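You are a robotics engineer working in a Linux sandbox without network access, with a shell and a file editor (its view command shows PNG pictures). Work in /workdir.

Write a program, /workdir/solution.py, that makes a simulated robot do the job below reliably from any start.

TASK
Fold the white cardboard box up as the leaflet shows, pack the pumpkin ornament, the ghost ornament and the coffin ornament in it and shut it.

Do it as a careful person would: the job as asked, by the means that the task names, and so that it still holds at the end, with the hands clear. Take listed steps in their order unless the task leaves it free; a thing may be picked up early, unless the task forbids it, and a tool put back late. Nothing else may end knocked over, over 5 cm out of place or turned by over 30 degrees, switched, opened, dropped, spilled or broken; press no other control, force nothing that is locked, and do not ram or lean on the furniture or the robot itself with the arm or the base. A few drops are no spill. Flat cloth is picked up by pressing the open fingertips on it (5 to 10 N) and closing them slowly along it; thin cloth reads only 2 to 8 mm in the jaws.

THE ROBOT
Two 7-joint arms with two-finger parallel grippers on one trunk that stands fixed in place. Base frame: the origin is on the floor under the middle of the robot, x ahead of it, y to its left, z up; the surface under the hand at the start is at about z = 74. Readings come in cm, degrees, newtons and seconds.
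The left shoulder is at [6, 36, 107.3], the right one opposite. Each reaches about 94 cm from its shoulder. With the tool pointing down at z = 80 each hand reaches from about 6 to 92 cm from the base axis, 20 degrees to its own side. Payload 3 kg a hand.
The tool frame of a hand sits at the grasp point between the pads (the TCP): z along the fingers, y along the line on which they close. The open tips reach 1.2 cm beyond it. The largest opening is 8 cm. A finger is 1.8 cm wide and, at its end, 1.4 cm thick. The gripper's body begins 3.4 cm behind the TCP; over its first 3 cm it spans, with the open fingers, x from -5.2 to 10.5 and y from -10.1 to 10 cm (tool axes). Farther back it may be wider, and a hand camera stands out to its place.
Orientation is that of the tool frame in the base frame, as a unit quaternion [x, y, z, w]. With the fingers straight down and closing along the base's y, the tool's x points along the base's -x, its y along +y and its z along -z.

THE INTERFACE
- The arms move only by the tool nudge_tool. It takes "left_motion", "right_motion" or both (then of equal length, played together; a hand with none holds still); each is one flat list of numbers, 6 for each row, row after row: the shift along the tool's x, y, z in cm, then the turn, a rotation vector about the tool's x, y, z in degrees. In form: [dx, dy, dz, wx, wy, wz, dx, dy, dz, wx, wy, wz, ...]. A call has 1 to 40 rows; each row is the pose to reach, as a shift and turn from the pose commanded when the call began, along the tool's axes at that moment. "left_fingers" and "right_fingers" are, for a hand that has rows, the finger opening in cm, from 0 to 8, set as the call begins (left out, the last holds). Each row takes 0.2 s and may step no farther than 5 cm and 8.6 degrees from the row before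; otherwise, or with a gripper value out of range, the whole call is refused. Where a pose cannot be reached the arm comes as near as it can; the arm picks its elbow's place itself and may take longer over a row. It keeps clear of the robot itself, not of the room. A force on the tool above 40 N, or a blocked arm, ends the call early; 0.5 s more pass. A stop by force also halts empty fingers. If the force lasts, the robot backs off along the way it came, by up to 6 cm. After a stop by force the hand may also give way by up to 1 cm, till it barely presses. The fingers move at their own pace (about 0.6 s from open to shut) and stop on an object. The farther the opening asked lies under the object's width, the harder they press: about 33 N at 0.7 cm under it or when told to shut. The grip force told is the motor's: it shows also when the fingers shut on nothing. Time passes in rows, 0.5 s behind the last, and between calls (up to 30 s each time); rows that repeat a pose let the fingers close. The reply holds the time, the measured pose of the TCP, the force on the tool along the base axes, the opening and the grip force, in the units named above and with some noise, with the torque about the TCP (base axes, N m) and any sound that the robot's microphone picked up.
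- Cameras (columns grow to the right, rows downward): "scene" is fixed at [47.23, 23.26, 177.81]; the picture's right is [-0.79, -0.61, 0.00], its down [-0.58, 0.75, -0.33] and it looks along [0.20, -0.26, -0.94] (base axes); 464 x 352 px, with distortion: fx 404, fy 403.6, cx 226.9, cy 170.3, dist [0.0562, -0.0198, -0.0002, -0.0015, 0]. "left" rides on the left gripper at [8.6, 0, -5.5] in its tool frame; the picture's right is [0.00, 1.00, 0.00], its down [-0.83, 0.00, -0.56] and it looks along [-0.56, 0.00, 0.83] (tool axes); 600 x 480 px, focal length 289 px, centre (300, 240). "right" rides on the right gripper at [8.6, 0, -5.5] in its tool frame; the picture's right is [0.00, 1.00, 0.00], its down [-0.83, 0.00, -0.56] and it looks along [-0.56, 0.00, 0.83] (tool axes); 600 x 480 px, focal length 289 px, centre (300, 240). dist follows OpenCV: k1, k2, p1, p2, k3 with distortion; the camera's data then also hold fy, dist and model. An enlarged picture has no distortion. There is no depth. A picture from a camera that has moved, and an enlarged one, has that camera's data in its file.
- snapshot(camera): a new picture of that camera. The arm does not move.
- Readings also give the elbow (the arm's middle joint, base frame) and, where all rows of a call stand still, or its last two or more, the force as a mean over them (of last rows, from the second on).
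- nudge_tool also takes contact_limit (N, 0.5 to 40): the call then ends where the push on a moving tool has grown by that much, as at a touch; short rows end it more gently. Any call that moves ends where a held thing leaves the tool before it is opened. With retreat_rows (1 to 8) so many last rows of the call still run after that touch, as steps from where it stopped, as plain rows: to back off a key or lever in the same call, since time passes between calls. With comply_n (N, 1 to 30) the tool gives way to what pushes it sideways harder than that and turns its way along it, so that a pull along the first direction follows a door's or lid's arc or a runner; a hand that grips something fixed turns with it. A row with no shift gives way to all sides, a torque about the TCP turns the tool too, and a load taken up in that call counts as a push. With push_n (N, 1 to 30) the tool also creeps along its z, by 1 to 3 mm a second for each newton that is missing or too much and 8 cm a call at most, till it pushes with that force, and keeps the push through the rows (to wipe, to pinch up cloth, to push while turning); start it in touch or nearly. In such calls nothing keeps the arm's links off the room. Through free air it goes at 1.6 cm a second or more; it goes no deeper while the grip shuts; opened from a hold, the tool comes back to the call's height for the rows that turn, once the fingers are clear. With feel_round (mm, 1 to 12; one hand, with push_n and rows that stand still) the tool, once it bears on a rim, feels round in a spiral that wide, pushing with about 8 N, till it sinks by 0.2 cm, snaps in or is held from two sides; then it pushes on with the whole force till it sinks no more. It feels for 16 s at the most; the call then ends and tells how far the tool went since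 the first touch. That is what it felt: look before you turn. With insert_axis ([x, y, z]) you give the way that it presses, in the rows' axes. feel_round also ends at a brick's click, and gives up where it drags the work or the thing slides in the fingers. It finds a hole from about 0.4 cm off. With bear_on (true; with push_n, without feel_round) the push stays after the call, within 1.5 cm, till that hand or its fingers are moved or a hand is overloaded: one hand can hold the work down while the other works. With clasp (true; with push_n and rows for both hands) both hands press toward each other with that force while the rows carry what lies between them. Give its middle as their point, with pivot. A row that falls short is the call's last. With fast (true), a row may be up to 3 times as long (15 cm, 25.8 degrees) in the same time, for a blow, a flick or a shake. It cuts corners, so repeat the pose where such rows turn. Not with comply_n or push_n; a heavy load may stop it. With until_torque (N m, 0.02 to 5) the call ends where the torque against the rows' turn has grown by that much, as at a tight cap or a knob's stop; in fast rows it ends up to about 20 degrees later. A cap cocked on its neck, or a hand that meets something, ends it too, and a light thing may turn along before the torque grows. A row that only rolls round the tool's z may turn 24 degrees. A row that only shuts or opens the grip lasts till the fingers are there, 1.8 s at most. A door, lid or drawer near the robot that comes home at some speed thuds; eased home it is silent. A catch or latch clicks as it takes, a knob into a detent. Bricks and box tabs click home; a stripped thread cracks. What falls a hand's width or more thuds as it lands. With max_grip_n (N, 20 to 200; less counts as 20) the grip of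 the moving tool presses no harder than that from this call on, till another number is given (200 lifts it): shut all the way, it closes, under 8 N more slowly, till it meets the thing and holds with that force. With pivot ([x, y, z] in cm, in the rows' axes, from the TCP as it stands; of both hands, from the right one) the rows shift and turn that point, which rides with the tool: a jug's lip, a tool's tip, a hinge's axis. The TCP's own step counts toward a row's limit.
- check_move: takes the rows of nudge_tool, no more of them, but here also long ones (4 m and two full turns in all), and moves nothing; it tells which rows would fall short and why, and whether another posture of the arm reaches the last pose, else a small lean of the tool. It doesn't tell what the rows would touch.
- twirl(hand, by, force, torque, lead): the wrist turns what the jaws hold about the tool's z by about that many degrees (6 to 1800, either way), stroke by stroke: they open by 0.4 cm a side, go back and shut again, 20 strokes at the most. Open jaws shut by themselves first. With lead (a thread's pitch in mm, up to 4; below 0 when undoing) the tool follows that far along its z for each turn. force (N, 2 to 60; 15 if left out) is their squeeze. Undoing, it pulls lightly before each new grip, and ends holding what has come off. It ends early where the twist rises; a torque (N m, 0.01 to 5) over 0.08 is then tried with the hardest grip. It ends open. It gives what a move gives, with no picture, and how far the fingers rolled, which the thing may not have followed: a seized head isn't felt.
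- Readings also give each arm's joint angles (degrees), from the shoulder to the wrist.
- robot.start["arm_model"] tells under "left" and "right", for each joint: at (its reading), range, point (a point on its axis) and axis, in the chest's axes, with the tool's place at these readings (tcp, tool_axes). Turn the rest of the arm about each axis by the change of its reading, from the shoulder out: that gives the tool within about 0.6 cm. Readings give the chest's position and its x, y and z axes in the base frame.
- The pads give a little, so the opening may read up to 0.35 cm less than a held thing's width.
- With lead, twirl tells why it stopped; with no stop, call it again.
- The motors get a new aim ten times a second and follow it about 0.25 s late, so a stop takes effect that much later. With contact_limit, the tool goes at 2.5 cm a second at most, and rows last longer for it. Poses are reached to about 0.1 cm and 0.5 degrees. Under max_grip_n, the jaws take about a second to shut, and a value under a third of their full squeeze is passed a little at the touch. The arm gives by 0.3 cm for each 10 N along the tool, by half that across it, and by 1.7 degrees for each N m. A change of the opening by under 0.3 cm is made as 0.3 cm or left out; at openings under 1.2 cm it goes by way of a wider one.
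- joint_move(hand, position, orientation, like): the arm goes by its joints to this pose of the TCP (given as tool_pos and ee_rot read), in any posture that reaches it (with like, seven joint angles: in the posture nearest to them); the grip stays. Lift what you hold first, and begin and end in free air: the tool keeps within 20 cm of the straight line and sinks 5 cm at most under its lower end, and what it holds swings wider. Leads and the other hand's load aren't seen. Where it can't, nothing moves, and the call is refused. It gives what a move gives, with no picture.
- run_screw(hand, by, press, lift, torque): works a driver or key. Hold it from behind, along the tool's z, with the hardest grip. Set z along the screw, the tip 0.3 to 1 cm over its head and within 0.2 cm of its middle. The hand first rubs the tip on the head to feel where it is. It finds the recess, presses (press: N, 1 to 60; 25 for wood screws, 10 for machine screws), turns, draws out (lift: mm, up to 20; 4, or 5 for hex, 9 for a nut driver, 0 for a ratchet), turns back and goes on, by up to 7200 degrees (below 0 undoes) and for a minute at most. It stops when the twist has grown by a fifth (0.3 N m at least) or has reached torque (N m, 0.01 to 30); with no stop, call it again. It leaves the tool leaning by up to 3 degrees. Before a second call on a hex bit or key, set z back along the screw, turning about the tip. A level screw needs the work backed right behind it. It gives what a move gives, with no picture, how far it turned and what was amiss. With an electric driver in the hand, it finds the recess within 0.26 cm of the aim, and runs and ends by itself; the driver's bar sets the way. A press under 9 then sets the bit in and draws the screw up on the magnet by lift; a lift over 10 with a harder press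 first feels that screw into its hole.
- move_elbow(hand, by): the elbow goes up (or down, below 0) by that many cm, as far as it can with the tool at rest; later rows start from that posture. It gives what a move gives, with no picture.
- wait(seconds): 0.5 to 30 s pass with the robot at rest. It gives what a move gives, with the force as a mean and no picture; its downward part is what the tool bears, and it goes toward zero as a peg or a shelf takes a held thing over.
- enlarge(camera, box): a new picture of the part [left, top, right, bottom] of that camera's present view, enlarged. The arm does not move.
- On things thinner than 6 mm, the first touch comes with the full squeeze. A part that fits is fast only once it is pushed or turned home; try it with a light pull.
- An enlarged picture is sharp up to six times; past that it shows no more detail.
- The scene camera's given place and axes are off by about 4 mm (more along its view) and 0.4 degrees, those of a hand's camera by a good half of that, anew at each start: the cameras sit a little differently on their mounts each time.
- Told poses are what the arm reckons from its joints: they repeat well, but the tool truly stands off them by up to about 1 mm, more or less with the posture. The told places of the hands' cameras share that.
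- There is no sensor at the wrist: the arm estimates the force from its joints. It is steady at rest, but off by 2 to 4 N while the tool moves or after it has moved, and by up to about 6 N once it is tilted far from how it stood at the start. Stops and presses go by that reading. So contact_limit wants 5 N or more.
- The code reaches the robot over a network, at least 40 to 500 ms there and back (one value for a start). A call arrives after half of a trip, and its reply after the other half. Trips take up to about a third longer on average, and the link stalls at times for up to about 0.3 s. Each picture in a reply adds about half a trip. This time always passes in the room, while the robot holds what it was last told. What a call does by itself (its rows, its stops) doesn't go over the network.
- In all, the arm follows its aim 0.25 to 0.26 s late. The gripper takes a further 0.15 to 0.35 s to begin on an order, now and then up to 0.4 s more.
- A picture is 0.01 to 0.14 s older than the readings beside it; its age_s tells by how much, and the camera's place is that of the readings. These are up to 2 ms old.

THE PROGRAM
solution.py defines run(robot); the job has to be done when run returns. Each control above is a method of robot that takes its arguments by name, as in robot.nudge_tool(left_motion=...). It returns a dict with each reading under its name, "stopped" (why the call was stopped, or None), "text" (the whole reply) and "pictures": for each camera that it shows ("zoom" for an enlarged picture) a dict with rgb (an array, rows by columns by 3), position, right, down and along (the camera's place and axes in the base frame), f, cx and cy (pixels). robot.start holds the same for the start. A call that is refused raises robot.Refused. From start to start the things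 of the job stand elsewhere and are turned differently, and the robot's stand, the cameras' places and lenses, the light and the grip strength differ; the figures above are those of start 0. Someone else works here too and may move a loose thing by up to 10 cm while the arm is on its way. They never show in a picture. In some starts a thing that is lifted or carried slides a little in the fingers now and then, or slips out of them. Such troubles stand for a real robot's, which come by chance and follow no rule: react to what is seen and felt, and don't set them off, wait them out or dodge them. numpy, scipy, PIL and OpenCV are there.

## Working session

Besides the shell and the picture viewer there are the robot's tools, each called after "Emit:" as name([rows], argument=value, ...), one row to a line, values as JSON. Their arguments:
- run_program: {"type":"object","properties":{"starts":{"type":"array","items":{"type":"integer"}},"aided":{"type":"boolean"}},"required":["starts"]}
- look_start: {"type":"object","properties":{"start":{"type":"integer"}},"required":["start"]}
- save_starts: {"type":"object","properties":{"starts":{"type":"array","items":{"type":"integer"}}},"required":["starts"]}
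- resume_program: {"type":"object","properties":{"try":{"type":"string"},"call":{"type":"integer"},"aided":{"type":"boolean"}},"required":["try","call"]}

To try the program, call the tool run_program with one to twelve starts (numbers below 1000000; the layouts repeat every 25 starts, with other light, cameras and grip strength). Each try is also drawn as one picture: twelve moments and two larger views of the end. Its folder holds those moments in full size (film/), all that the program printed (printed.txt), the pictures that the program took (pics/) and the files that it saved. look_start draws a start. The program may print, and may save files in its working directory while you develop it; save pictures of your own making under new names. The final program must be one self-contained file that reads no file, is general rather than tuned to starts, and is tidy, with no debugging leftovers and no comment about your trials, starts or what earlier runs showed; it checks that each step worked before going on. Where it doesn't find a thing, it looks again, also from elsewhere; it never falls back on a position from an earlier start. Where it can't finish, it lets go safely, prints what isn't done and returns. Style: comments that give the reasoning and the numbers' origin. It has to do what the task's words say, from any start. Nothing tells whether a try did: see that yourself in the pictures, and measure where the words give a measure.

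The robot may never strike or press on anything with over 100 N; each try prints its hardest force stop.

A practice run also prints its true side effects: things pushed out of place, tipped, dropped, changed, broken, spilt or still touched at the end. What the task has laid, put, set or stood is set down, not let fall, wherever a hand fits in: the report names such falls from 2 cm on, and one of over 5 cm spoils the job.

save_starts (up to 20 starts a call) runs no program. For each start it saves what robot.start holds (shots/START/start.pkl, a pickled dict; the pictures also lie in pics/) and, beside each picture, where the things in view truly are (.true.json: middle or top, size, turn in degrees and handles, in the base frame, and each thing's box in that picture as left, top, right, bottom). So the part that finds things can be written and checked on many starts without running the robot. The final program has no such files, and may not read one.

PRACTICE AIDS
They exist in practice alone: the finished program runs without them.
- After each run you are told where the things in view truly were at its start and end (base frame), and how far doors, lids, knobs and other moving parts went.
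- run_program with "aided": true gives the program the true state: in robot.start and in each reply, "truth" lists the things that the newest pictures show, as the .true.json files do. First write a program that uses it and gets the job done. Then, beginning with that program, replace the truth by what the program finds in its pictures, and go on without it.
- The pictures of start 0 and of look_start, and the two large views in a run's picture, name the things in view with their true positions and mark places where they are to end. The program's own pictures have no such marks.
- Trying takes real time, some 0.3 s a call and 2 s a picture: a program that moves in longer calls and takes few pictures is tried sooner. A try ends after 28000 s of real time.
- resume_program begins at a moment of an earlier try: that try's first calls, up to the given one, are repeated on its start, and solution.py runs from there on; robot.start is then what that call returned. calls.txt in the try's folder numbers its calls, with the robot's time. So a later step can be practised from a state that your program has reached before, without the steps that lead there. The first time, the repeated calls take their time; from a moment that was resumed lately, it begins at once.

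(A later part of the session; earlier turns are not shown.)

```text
truly, at the end (base frame, cm): white cardboard box middle [61.1, 15.2, 74.1], turned 180.0 degrees; white cardboard box inside top [61.1, 15.1, 74.3], turned 180.0 degrees; ghost ornament middle [63.9, 13.0, 75.2], turned -90.0 degrees; coffin ornament middle [57.9, 12.8, 75.2], turned -83.0 degrees; white cardboard box wall top middle [61.1, 23.1, 79.1], turned to 86.3 degrees (shut 90.0, open 0.0); white cardboard box front wall middle [61.1, 23.4, 76.6], turned to 89.4 degrees (shut 90.0, open 0.0); white cardboard box inner wall middle [61.1, 22.7, 76.7], turned to 92.9 degrees (shut 90.0, open 0.0); white cardboard box right side middle [53.4, 15.2, 76.6], turned to 89.5 degrees (shut 90.0, open 0.0); white cardboard box lid middle [61.1, 14.5, 78.8], turned to 94.2 degrees (shut 90.0, open 0.0); folded orange t-shirt middle [70.6, 54.5, 77.1], turned -89.0 degrees; folded orange t-shirt middle [71.6, 54.9, 75.0], turned -91.0 degrees
truly, parts that move: white cardboard box right side turns from 90 (shut) to 0 (open) degrees: -0 at the start, -0 to 140.9 on the way, 89.5 at the end; white cardboard box right front ear turns from 90 (shut) to 0 (open) degrees: -0 at the start, -9.7 to 156.8 on the way, 89.6 at the end; white cardboard box right back ear turns from 90 (shut) to 0 (open) degrees: 0 at the start, -10 to 158 on the way, 89.6 at the end; white cardboard box front wall turns from 90 (shut) to 0 (open) degrees: -0 at the start, -0 to 90.6 on the way, 89.4 at the end; white cardboard box wall top turns from 90 (shut) to 0 (open) degrees: -0 at the start, -0 to 88.9 on the way, 86.3 at the end; white cardboard box lid flap turns from 90 (shut) to 0 (open) degrees: 0 at the start, 0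 to 109.2 on the way, 85.5 at the end; white cardboard box back wall turns from 90 (shut) to 0 (open) degrees: -0 at the start, -0.1 to 90.6 on the way, 87.5 at the end; white cardboard box inner wall turns from 90 (shut) to 0 (open) degrees: 0 at the start, 0 to 110.4 on the way, 92.9 at the end

start 153: the program ran to its end; ended at 1181 s after 560 calls; force stops 0; side effects: none; picture: runs/058_start153/film.png
truly, at the start (base frame, cm): white cardboard box middle [72.1, 22.9, 74.1], turned 167.0 degrees; pumpkin ornament middle [58.2, -18.2, 75.8], turned -101.0 degrees; white cardboard box inside top [72.1, 22.8, 74.3], turned 167.0 degrees; ghost ornament middle [66.7, -19.9, 75.8], turned -101.0 degrees; coffin ornament middle [75.3, -21.6, 75.8], turned -101.0 degrees; white cardboard box right side middle [62.3, 25.2, 74.1], turned to -0.0 degrees (shut 90.0, open 0.0); white cardboard box right front ear middle [64.7, 35.7, 74.1], turned to -0.0 degrees (shut 90.0, open 0.0); white cardboard box right back ear middle [59.9, 14.9, 74.1], turned to 0.0 degrees (shut 90.0, open 0.0); white cardboard box front wall middle [74.5, 33.3, 74.1], turned to -0.0 degrees (shut 90.0, open 0.0); white cardboard box back wall middle [69.7, 12.6, 74.1], turned to -0.0 degrees (shut 90.0, open 0.0); ornament board middle [66.7, -19.9, 74.4], turned -101.0 degrees; white cardboard box wall top middle [75.1, 36.0, 74.1], turned to -0.0 degrees (shut 90.0, open 0.0); white cardboard box right lid wing middle [58.5, 4.5, 74.1], turned to 0.0 degrees (shut 90.0, open 0.0); white cardboard box inner wall middle [75.8, 38.7, 74.1], turned to 0.0 degrees (shut 90.0, open 0.0); white cardboard box lid flap middle [65.3, -6.6, 74.1], turned to 0.0 degrees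 (shut 90.0, open 0.0); folded orange t-shirt middle [70.6, 54.6, 77.1], turned -89.0 degrees
truly, at the end (base frame, cm): white cardboard box middle [58.9, 19.6, 74.1], turned 180.0 degrees; white cardboard box inside top [58.9, 19.4, 74.3], turned 180.0 degrees; ghost ornament middle [62.0, 17.2, 75.2], turned -90.0 degrees; coffin ornament middle [55.7, 17.1, 75.2], turned -90.0 degrees; white cardboard box wall top middle [58.9, 27.4, 79.1], turned to 85.5 degrees (shut 90.0, open 0.0); white cardboard box front wall middle [58.9, 27.7, 76.6], turned to 89.4 degrees (shut 90.0, open 0.0); white cardboard box inner wall middle [58.9, 27.0, 76.7], turned to 93.6 degrees (shut 90.0, open 0.0); white cardboard box right side middle [51.3, 19.6, 76.6], turned to 89.4 degrees (shut 90.0, open 0.0); white cardboard box right lid wing middle [51.7, 19.2, 77.0], turned to 89.6 degrees (shut 90.0, open 0.0); white cardboard box lid middle [58.9, 18.9, 78.9], turned to 92.7 degrees (shut 90.0, open 0.0); white cardboard box right back ear middle [54.0, 11.7, 76.6], turned to 89.5 degrees (shut 90.0, open 0.0); folded orange t-shirt middle [70.6, 54.6, 77.1], turned -89.0 degrees; white cardboard box left side middle [66.6, 19.6, 76.6], turned to 89.4 degrees (shut 90.0, open 0.0); white cardboard box back wall middle [58.9, 11.3, 76.6], turned to 88.6 degrees (shut 90.0, open 0.0); folded orange t-shirt middle [71.6, 55.0, 75.0], turned -91.0 degrees; ornament board middle [66.7, -19.9, 74.4], turned -101.0 degrees
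truly, parts that move: white cardboard box right side turns from 90 (shut) to 0 (open) degrees: -0 at the start, -0 to 142.5 on the way, 89.4 at the end; white cardboard box right front ear turns from 90 (shut) to 0 (open) degrees: -0 at the start, -13.1 to 159.7 on the way, 89.6 at the end; white cardboard box right back ear turns from 90 (shut) to 0 (open) degrees: 0 at the start, -13.4 to 158.5 on the way, 89.5 at the end; white cardboard box front wall turns from 90 (shut) to 0 (open) degrees: -0 at the start, -0 to 90.6 on the way, 89.4 at the end; white cardboard box back wall turns from 90 (shut) to 0 (open) degrees: -0 at the start, -0.7 to 90.5 on the way, 88.6 at the end; white cardboard box wall top turns from 90 (shut) to 0 (open) degrees: -0 at the start, -0 to 88.8 on the way, 85.5 at the end; white cardboard box right lid wing turns from 90 (shut) to 0 (open) degrees: 0 at the start, 0 to 162.7 on the way, 89.6 at the end; white cardboard box inner wall turns from 90 (shut) to 0 (open) degrees: 0 at the start, 0 to 110.8 on the way, 93.6 at the end

start 155: the program ran to its end; ended at 1081 s after 560 calls; force stops 0; side effects: none; picture: runs/058_start155/film.png
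truly, at the start (base frame, cm): white cardboard box middle [69.8, 8.2, 74.1], turned -169.0 degrees; pumpkin ornament middle [58.3, -28.8, 75.8], turned -103.0 degrees; white cardboard box inside top [69.8, 8.0, 74.3], turned -169.0 degrees; ghost ornament middle [66.7, -30.6, 75.8], turned -103.0 degrees; coffin ornament middle [75.3, -32.6, 75.8], turned -103.0 degrees; ornament board middle [66.7, -30.6, 74.4], turned -103.0 degrees; white cardboard box right lid wing middle [65.0, -14.3, 74.1], turned to 0.0 degrees (shut 90.0, open 0.0); white cardboard box lid flap middle [75.8, -21.6, 74.1], turned to 0.0 degrees (shut 90.0, open 0.0); pumpkin lid middle [78.6, -46.5, 77.7], turned -90.0 degrees; white cardboard box lid middle [73.9, -12.2, 74.1], turned to 0.0 degrees (shut 90.0, open 0.0); plywood bat middle [85.8, -46.5, 77.6], turned -90.0 degrees; white cardboard box right side middle [59.9, 6.2, 74.1], turned to -0.0 degrees (shut 90.0, open 0.0); white cardboard box right back ear middle [62.0, -4.2, 74.1], turned to 0.0 degrees (shut 90.0, open 0.0); white cardboard box right front ear middle [57.8, 16.7, 74.1], turned to -0.0 degrees (shut 90.0, open 0.0); hopper parts board middle [87.6, -46.5, 75.0], turned -90.0 degrees; hopper tube middle [92.8, -46.5, 81.0], turned -90.0 degrees
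truly, at the end (base frame, cm): white cardboard box middle [63.3, 9.3, 74.1], turned -180.0 degrees; white cardboard box inside top [63.3, 9.1, 74.3], turned -180.0 degrees; ghost ornament middle [66.1, 7.0, 75.2], turned -90.0 degrees; coffin ornament middle [59.9, 6.9, 75.2], turned -90.0 degrees; ornament board middle [66.7, -30.7, 74.4], turned -103.0 degrees; folded orange t-shirt middle [70.6, 44.5, 77.1], turned -89.0 degrees; white cardboard box wall top middle [63.3, 17.2, 79.1], turned to 84.8 degrees (shut 90.0, open 0.0); folded orange t-shirt middle [71.6, 44.9, 75.0], turned -91.0 degrees; white cardboard box front wall middle [63.3, 17.5, 76.6], turned to 89.4 degrees (shut 90.0, open 0.0); white cardboard box inner wall middle [63.3, 16.8, 76.7], turned to 94.3 degrees (shut 90.0, open 0.0); white cardboard box right side middle [55.6, 9.3, 76.6], turned to 89.5 degrees (shut 90.0, open 0.0); white cardboard box right lid wing middle [56.1, 8.8, 76.9], turned to 89.7 degrees (shut 90.0, open 0.0)
truly, parts that move: white cardboard box right lid wing turns from 90 (shut) to 0 (open) degrees: 0 at the start, 0 to 161.6 on the way, 89.7 at the end; white cardboard box lid flap turns from 90 (shut) to 0 (open) degrees: 0 at the start, 0 to 111.2 on the way, 85.4 at the end; white cardboard box lid turns from 90 (shut) to 0 (open) degrees: 0 at the start, -0.6 to 94.3 on the way, 94.3 at the end; white cardboard box right side turns from 90 (shut) to 0 (open) degrees: -0 at the start, -0 to 143.5 on the way, 89.5 at the end; white cardboard box right back ear turns from 90 (shut) to 0 (open) degrees: 0 at the start, -16.2 to 157.9 on the way, 89.6 at the end; white cardboard box right front ear turns from 90 (shut) to 0 (open) degrees: -0 at the start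, -15.8 to 159.4 on the way, 89.6 at the end; white cardboard box inner wall turns from 90 (shut) to 0 (open) degrees: 0 at the start, 0 to 110.3 on the way, 94.3 at the end; white cardboard box wall top turns from 90 (shut) to 0 (open) degrees: -0 at the start, -0 to 88 on the way, 84.8 at the end

start 157: the program ran to its end; ended at 1116 s after 549 calls; force stops 0; side effects: none; picture: runs/058_start157/film.png
truly, at the start (base frame, cm): white cardboard box middle [67.4, 16.0, 74.1], turned -173.0 degrees; pumpkin ornament middle [60.8, -21.3, 75.8], turned -88.0 degrees; white cardboard box inside top [67.4, 15.9, 74.3], turned -173.0 degrees; ghost ornament middle [69.4, -21.1, 75.8], turned -88.0 degrees; coffin ornament middle [78.2, -20.8, 75.8], turned -88.0 degrees; white cardboard box right front ear middle [56.1, 25.5, 74.1], turned to -0.0 degrees (shut 90.0, open 0.0); white cardboard box right side middle [57.3, 14.8, 74.1], turned to -0.0 degrees (shut 90.0, open 0.0); white cardboard box front wall middle [66.1, 26.6, 74.1], turned to -0.0 degrees (shut 90.0, open 0.0); white cardboard box wall top middle [65.8, 29.3, 74.1], turned to -0.0 degrees (shut 90.0, open 0.0); white cardboard box inner wall middle [65.4, 32.1, 74.1], turned to 0.0 degrees (shut 90.0, open 0.0); ornament board middle [69.4, -21.1, 74.4], turned -88.0 degrees; white cardboard box right back ear middle [58.6, 4.3, 74.1], turned to 0.0 degrees (shut 90.0, open 0.0); white cardboard box right lid wing middle [60.9, -6.0, 74.1], turned to 0.0 degrees (shut 90.0, open 0.0); white cardboard box lid flap middle [71.0, -14.1, 74.1], turned to 0.0 degrees (shut 90.0, open 0.0); white cardboard box back wall middle [68.7, 5.5, 74.1], turned to -0.0 degrees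 (shut 90.0, open 0.0); white cardboard box left front ear middle [76.1, 27.9, 74.1], turned to -0.0 degrees (shut 90.0, open 0.0)
truly, at the end (base frame, cm): white cardboard box middle [60.1, 16.2, 74.1], turned 180.0 degrees; white cardboard box inside top [60.1, 16.0, 74.3], turned 180.0 degrees; ghost ornament middle [63.1, 13.9, 75.2], turned -92.0 degrees; coffin ornament middle [56.8, 13.9, 75.2], turned -92.0 degrees; white cardboard box wall top middle [60.1, 24.0, 79.1], turned to 89.1 degrees (shut 90.0, open 0.0); white cardboard box front wall middle [60.1, 24.3, 76.6], turned to 89.4 degrees (shut 90.0, open 0.0); white cardboard box inner wall middle [60.1, 23.6, 76.6], turned to 90.1 degrees (shut 90.0, open 0.0); white cardboard box right side middle [52.5, 16.2, 76.6], turned to 89.7 degrees (shut 90.0, open 0.0); white cardboard box right lid wing middle [52.9, 15.7, 76.8], turned to 89.4 degrees (shut 90.0, open 0.0); white cardboard box lid middle [60.1, 15.5, 78.7], turned to 94.9 degrees (shut 90.0, open 0.0); folded orange t-shirt middle [70.6, 54.6, 77.1], turned -89.0 degrees; folded orange t-shirt middle [71.6, 55.0, 75.0], turned -91.0 degrees; white cardboard box right back ear middle [55.2, 8.3, 76.6], turned to 89.5 degrees (shut 90.0, open 0.0)
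truly, parts that move: white cardboard box right front ear turns from 90 (shut) to 0 (open) degrees: -0 at the start, -14.5 to 159.4 on the way, 89.6 at the end; white cardboard box right side turns from 90 (shut) to 0 (open) degrees: -0 at the start, -0 to 143.2 on the way, 89.7 at the end; white cardboard box front wall turns from 90 (shut) to 0 (open) degrees: -0 at the start, -0 to 90.6 on the way, 89.4 at the end; white cardboard box wall top turns from 90 (shut) to 0 (open) degrees: -0 at the start, -0 to 97.7 on the way, 89.1 at the end; white cardboard box inner wall turns from 90 (shut) to 0 (open) degrees: 0 at the start, 0 to 105.9 on the way, 90.1 at the end; white cardboard box right back ear turns from 90 (shut) to 0 (open) degrees: 0 at the start, -14.8 to 157.3 on the way, 89.5 at the end; white cardboard box right lid wing turns from 90 (shut) to 0 (open) degrees: 0 at the start, 0 to 163.1 on the way, 89.4 at the end; white cardboard box lid flap turns from 90 (shut) to 0 (open) degrees: 0 at the start, 0 to 111.7 on the way, 84.8 at the end

start 126: the program ran to its end; ended at 1266 s after 633 calls; force stops 2, the hardest at 49 N; side effects: none; picture: runs/058_start126/film.png
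truly, at the start (base frame, cm): white cardboard box middle [73.7, 24.6, 74.1], turned 161.0 degrees; pumpkin ornament middle [60.8, -23.4, 75.8], turned -72.0 degrees; white cardboard box inside top [73.7, 24.4, 74.3], turned 161.0 degrees; ghost ornament middle [69.0, -20.7, 75.8], turned -72.0 degrees; coffin ornament middle [77.4, -18.0, 75.8], turned -72.0 degrees; white cardboard box right back ear middle [60.7, 17.8, 74.1], turned to 0.0 degrees (shut 90.0, open 0.0); white cardboard box right lid wing middle [58.3, 7.6, 74.1], turned to 0.0 degrees (shut 90.0, open 0.0); ornament board middle [69.0, -20.7, 74.4], turned -72.0 degrees; white cardboard box right side middle [64.1, 27.9, 74.1], turned to -0.0 degrees (shut 90.0, open 0.0); white cardboard box lid flap middle [63.8, -4.1, 74.1], turned to 0.0 degrees (shut 90.0, open 0.0); white cardboard box back wall middle [70.3, 14.5, 74.1], turned to -0.0 degrees (shut 90.0, open 0.0); white cardboard box lid middle [67.0, 5.0, 74.1], turned to 0.0 degrees (shut 90.0, open 0.0); white cardboard box right front ear middle [67.7, 38.0, 74.1], turned to -0.0 degrees (shut 90.0, open 0.0); pumpkin lid middle [78.6, -36.5, 77.7], turned -90.0 degrees; white cardboard box left back ear middle [79.8, 11.3, 74.1], turned to 0.0 degrees (shut 90.0, open 0.0); white cardboard box left lid wing middle [75.5, 1.7, 74.1], turned to 0.0 degrees (shut 90.0, open 0.0)
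truly, at the end (base frame, cm): white cardboard box middle [59.1, 19.1, 74.1], turned 179.0 degrees; pumpkin ornament middle [58.2, 21.9, 75.2], turned -3.0 degrees; white cardboard box inside top [59.1, 18.9, 74.3], turned 179.0 degrees; ghost ornament middle [62.4, 16.5, 75.2], turned -89.0 degrees; coffin ornament middle [56.1, 16.5, 75.2], turned -89.0 degrees; white cardboard box wall top middle [59.2, 26.9, 79.0], turned to 92.6 degrees (shut 90.0, open 0.0); white cardboard box front wall middle [59.2, 27.3, 76.6], turned to 89.4 degrees (shut 90.0, open 0.0); white cardboard box inner wall middle [59.2, 26.6, 76.6], turned to 86.5 degrees (shut 90.0, open 0.0); white cardboard box right side middle [51.4, 19.2, 76.6], turned to 89.6 degrees (shut 90.0, open 0.0); white cardboard box right lid wing middle [51.8, 10.3, 85.6], turned to 90.0 degrees (shut 90.0, open 0.0); white cardboard box lid flap middle [59.0, 10.7, 93.8], turned to 62.8 degrees (shut 90.0, open 0.0); white cardboard box right back ear middle [54.1, 11.4, 76.6], turned to 91.3 degrees (shut 90.0, open 0.0); white cardboard box lid middle [59.0, 8.3, 85.5], turned to 46.1 degrees (shut 90.0, open 0.0); folded orange t-shirt middle [70.6, 54.6, 77.1], turned -89.0 degrees; white cardboard box left side middle [66.7, 19.0, 76.6], turned to 91.6 degrees (shut 90.0, open 0.0); folded orange t-shirt middle [71.6, 55.0, 75.0], turned -91.0 degrees
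truly, parts that move: white cardboard box right back ear turns from 90 (shut) to 0 (open) degrees: 0 at the start, -14.7 to 160.9 on the way, 91.3 at the end; white cardboard box right lid wing turns from 90 (shut) to 0 (open) degrees: 0 at the start, 0 to 162.8 on the way, 90 at the end; white cardboard box right side turns from 90 (shut) to 0 (open) degrees: -0 at the start, -0 to 143.1 on the way, 89.6 at the end; white cardboard box lid flap turns from 90 (shut) to 0 (open) degrees: 0 at the start, 0 to 111 on the way, 62.8 at the end; white cardboard box back wall turns from 90 (shut) to 0 (open) degrees: -0 at the start, -0.3 to 90.5 on the way, 48.4 at the end; white cardboard box lid turns from 90 (shut) to 0 (open) degrees: 0 at the start, -0.7 to 79.2 on the way, 46.1 at the end; white cardboard box right front ear turns from 90 (shut) to 0 (open) degrees: -0 at the start, -14.4 to 160 on the way, 89.6 at the end; white cardboard box left back ear turns from 90 (shut) to 0 (open) degrees: 0 at the start, -13.2 to 154.8 on the way, 89 at the end

start 125: the program ran to its end; ended at 1094 s after 546 calls; force stops 0; side effects: none; picture: runs/058_start125/film.png
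truly, at the start (base frame, cm): white cardboard box middle [75.0, 21.7, 74.1], turned 157.0 degrees; pumpkin ornament middle [61.0, -20.6, 75.8], turned -94.0 degrees; white cardboard box inside top [74.9, 21.5, 74.3], turned 157.0 degrees; ghost ornament middle [69.5, -21.1, 75.8], turned -94.0 degrees; coffin ornament middle [78.3, -21.7, 75.8], turned -94.0 degrees; ornament board middle [69.5, -21.1, 74.4], turned -94.0 degrees; white cardboard box right back ear middle [61.5, 16.0, 74.1], turned to 0.0 degrees (shut 90.0, open 0.0); pumpkin lid middle [78.6, -36.5, 77.7], turned -90.0 degrees; white cardboard box right side middle [65.7, 25.7, 74.1], turned to -0.0 degrees (shut 90.0, open 0.0); white cardboard box back wall middle [70.8, 11.9, 74.1], turned to -0.0 degrees (shut 90.0, open 0.0); white cardboard box right lid wing middle [58.3, 6.0, 74.1], turned to 0.0 degrees (shut 90.0, open 0.0); plywood bat middle [85.8, -36.5, 77.6], turned -90.0 degrees; white cardboard box right front ear middle [70.0, 35.6, 74.1], turned to -0.0 degrees (shut 90.0, open 0.0); white cardboard box lid middle [66.8, 2.7, 74.1], turned to 0.0 degrees (shut 90.0, open 0.0); white cardboard box lid flap middle [63.0, -6.2, 74.1], turned to 0.0 degrees (shut 90.0, open 0.0); white cardboard box front wall middle [79.2, 31.4, 74.1], turned to -0.0 degrees (shut 90.0, open 0.0)
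truly, at the end (base frame, cm): white cardboard box middle [59.4, 17.0, 74.1], turned -180.0 degrees; white cardboard box inside top [59.4, 16.8, 74.3], turned -180.0 degrees; ghost ornament middle [62.5, 14.6, 75.2], turned -89.0 degrees; coffin ornament middle [56.1, 14.7, 75.2], turned -90.0 degrees; white cardboard box wall top middle [59.3, 24.8, 79.1], turned to 89.2 degrees (shut 90.0, open 0.0); white cardboard box front wall middle [59.3, 25.2, 76.6], turned to 89.4 degrees (shut 90.0, open 0.0); white cardboard box inner wall middle [59.3, 24.4, 76.6], turned to 90.0 degrees (shut 90.0, open 0.0); white cardboard box right side middle [51.7, 16.9, 76.6], turned to 89.7 degrees (shut 90.0, open 0.0); white cardboard box right lid wing middle [52.2, 16.5, 76.8], turned to 89.8 degrees (shut 90.0, open 0.0); white cardboard box lid middle [59.4, 16.3, 78.7], turned to 94.9 degrees (shut 90.0, open 0.0); folded orange t-shirt middle [70.6, 54.5, 77.1], turned -89.0 degrees; white cardboard box right back ear middle [54.5, 9.1, 76.6], turned to 89.5 degrees (shut 90.0, open 0.0); folded orange t-shirt middle [71.6, 54.9, 75.0], turned -91.0 degrees; white cardboard box left side middle [67.0, 17.0, 76.6], turned to 89.7 degrees (shut 90.0, open 0.0)
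truly, parts that move: white cardboard box right back ear turns from 90 (shut) to 0 (open) degrees: 0 at the start, -14.6 to 157.2 on the way, 89.5 at the end; white cardboard box right side turns from 90 (shut) to 0 (open) degrees: -0 at the start, -0 to 143.1 on the way, 89.7 at the end; white cardboard box back wall turns from 90 (shut) to 0 (open) degrees: -0 at the start, -0.2 to 90.5 on the way, 87.6 at the end; white cardboard box right lid wing turns from 90 (shut) to 0 (open) degrees: 0 at the start, 0 to 164.4 on the way, 89.8 at the end; white cardboard box right front ear turns from 90 (shut) to 0 (open) degrees: -0 at the start, -14.3 to 158.6 on the way, 89.6 at the end; white cardboard box lid turns from 90 (shut) to 0 (open) degrees: 0 at the start, -0.7 to 95 on the way, 94.9 at the end; white cardboard box lid flap turns from 90 (shut) to 0 (open) degrees: 0 at the start, 0 to 111.6 on the way, 84.8 at the end; white cardboard box front wall turns from 90 (shut) to 0 (open) degrees: -0 at the start, -0 to 90.6 on the way, 89.4 at the end
```

```bash
cd /workdir && cp -r src src_058; for s in 188 195 197 136 137 139 135 153 155 157 125; do echo "$s $(grep -E "Trying|Not done|Traceback|dev stop" runs/058_start$s/log.txt | cut -c1-110 | tr '\n' '|') $(grep -c 'folded, packed' runs/058_start$s/log.txt) $(grep 'look.*lid=' runs/058_start$s/log.txt | sed 's/(.*\]//')"; done; grep -A40 "shut\[" runs/058_start126/log.txt | cut -c1-190
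```

```text
188  1   [528] look l s0.88  lid=93/94
195  1   [527] look l s0.96  lid=93/95
197 Trying to lock the front wall: the box is not where it should be| 1   [587] look l s0.77  lid=93/94
136  1   [533] look r s0.92  lid=93/94
137 Trying to lock the front wall: stopped in row 5 (left hand): the held thing left the tool; the commanded pose | 1   [594] look r s0.95  lid=93/93
139  1   [540] look r s0.98  lid=93/93
135  1   [539] look r s0.82  lid=92/94
153  1   [552] look r s0.86  lid=92/93
155  1   [552] look r s0.92  lid=92/94
157  1   [541] look r s0.98  lid=92/95
125  1   [538] look r s0.94  lid=92/95
== [485] shut[] t970
  [497] look r s0.89 (59.0,18.9,180) e[-0.02 -0.04 -0.01]
  [505] raise_lid nw=90
  [509] look r s0.77 (59.0,19.0,180) e[ 0.05  0.2  -0.29] flap=67/63 BW=22/21
  [522] press lag[0.21 0.12 0.95] F18 off[-0.1 -0.2] BW=84 lid=68 NBE=89
  [522] swing_lid_over off[-0.1 -0.2]
  [528] tuck_flap off[ 0.  -0.4] BW=86 lid=79 flap=89
  [529] STOP stopped in row 6 (left hand): the force on the tool passed its limit at 48 N (the readings are from after the stop); the commanded pose is now the mea
Trying to shut the lid: stopped in row 6 (left hand): the force on the tool passed its limit at 48 N (the readings are from after the stop); the commanded pose is now the measured one
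   at move < press_lid_home < shut off[ 0.  -0.2] WT=93 IW=86 {'l': array([59.14, 26.29, 82.41]), 'r': array([58.95, 10.7 , 80.82])}
  [559] look l s0.56 (59.1,18.8,179) e[ 0.07 -0.09 -0.23] WT=88/93 IW=91/86 fw=99/95 flap=67/63 BW=78/49 5s
== [559] shut[] t1115
  [567] press lag[0.11 0.01 0.5 ] F14 BW=49
  [571] look r s0.72 (59.2,18.1,179) e[ 0.25 -0.8  -0.2 ] WT=88/93 IW=91/86 fw=99/95 BW=78/49
  [578] STOP stopped in row 8 (right hand): the force on the tool passed its limit at 49 N (the readings are from after the stop); the commanded pose is now the me
Trying to shut the lid: stopped in row 8 (right hand): the force on the tool passed its limit at 49 N (the readings are from after the stop); the commanded pose is now the measured one
   at move < swing_lid_over < shut off[-0.1  0.9] BW=64 lid=60 flap=63 FBE=91 fw=100 NBE=91 {'l': array([59.16, 27.24, 80.67]), 'r': array([59.56, 12.39, 86.84])}
  [607] look l s0.51 (59.1,19.0,179) e[ 0.02 -0.08  0.27] WT=88/93 IW=91/86 flap=67/63 BW=77/48
Trying to shut the lid: the box is not where it should be
   at measure < measure < measure < find_box lid=46 FS=92 {'l': array([38.02, 41.39, 99.97]), 'r': array([ 37.96, -41.4 ,  99.99])}
  [633] look l s0.52 (59.0,19.0,179) e[-0.13 -0.07  0.25] WT=88/93 IW=91/86 nw=95/90 flap=67/63 BW=77/48 4s
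Trying to shut the lid: the box is not where it should be
   at measure < measure < measure < find_box off[0.2 0.1] {'l': array([ 38.01,  41.39, 100.  ]), 'r': array([ 38.  , -41.38, 100.03])}
dev stop
end [633] t1266 box(59,19,179) FW=89 BW=48 lid=46 flap=63 fw=96 nw=90
```

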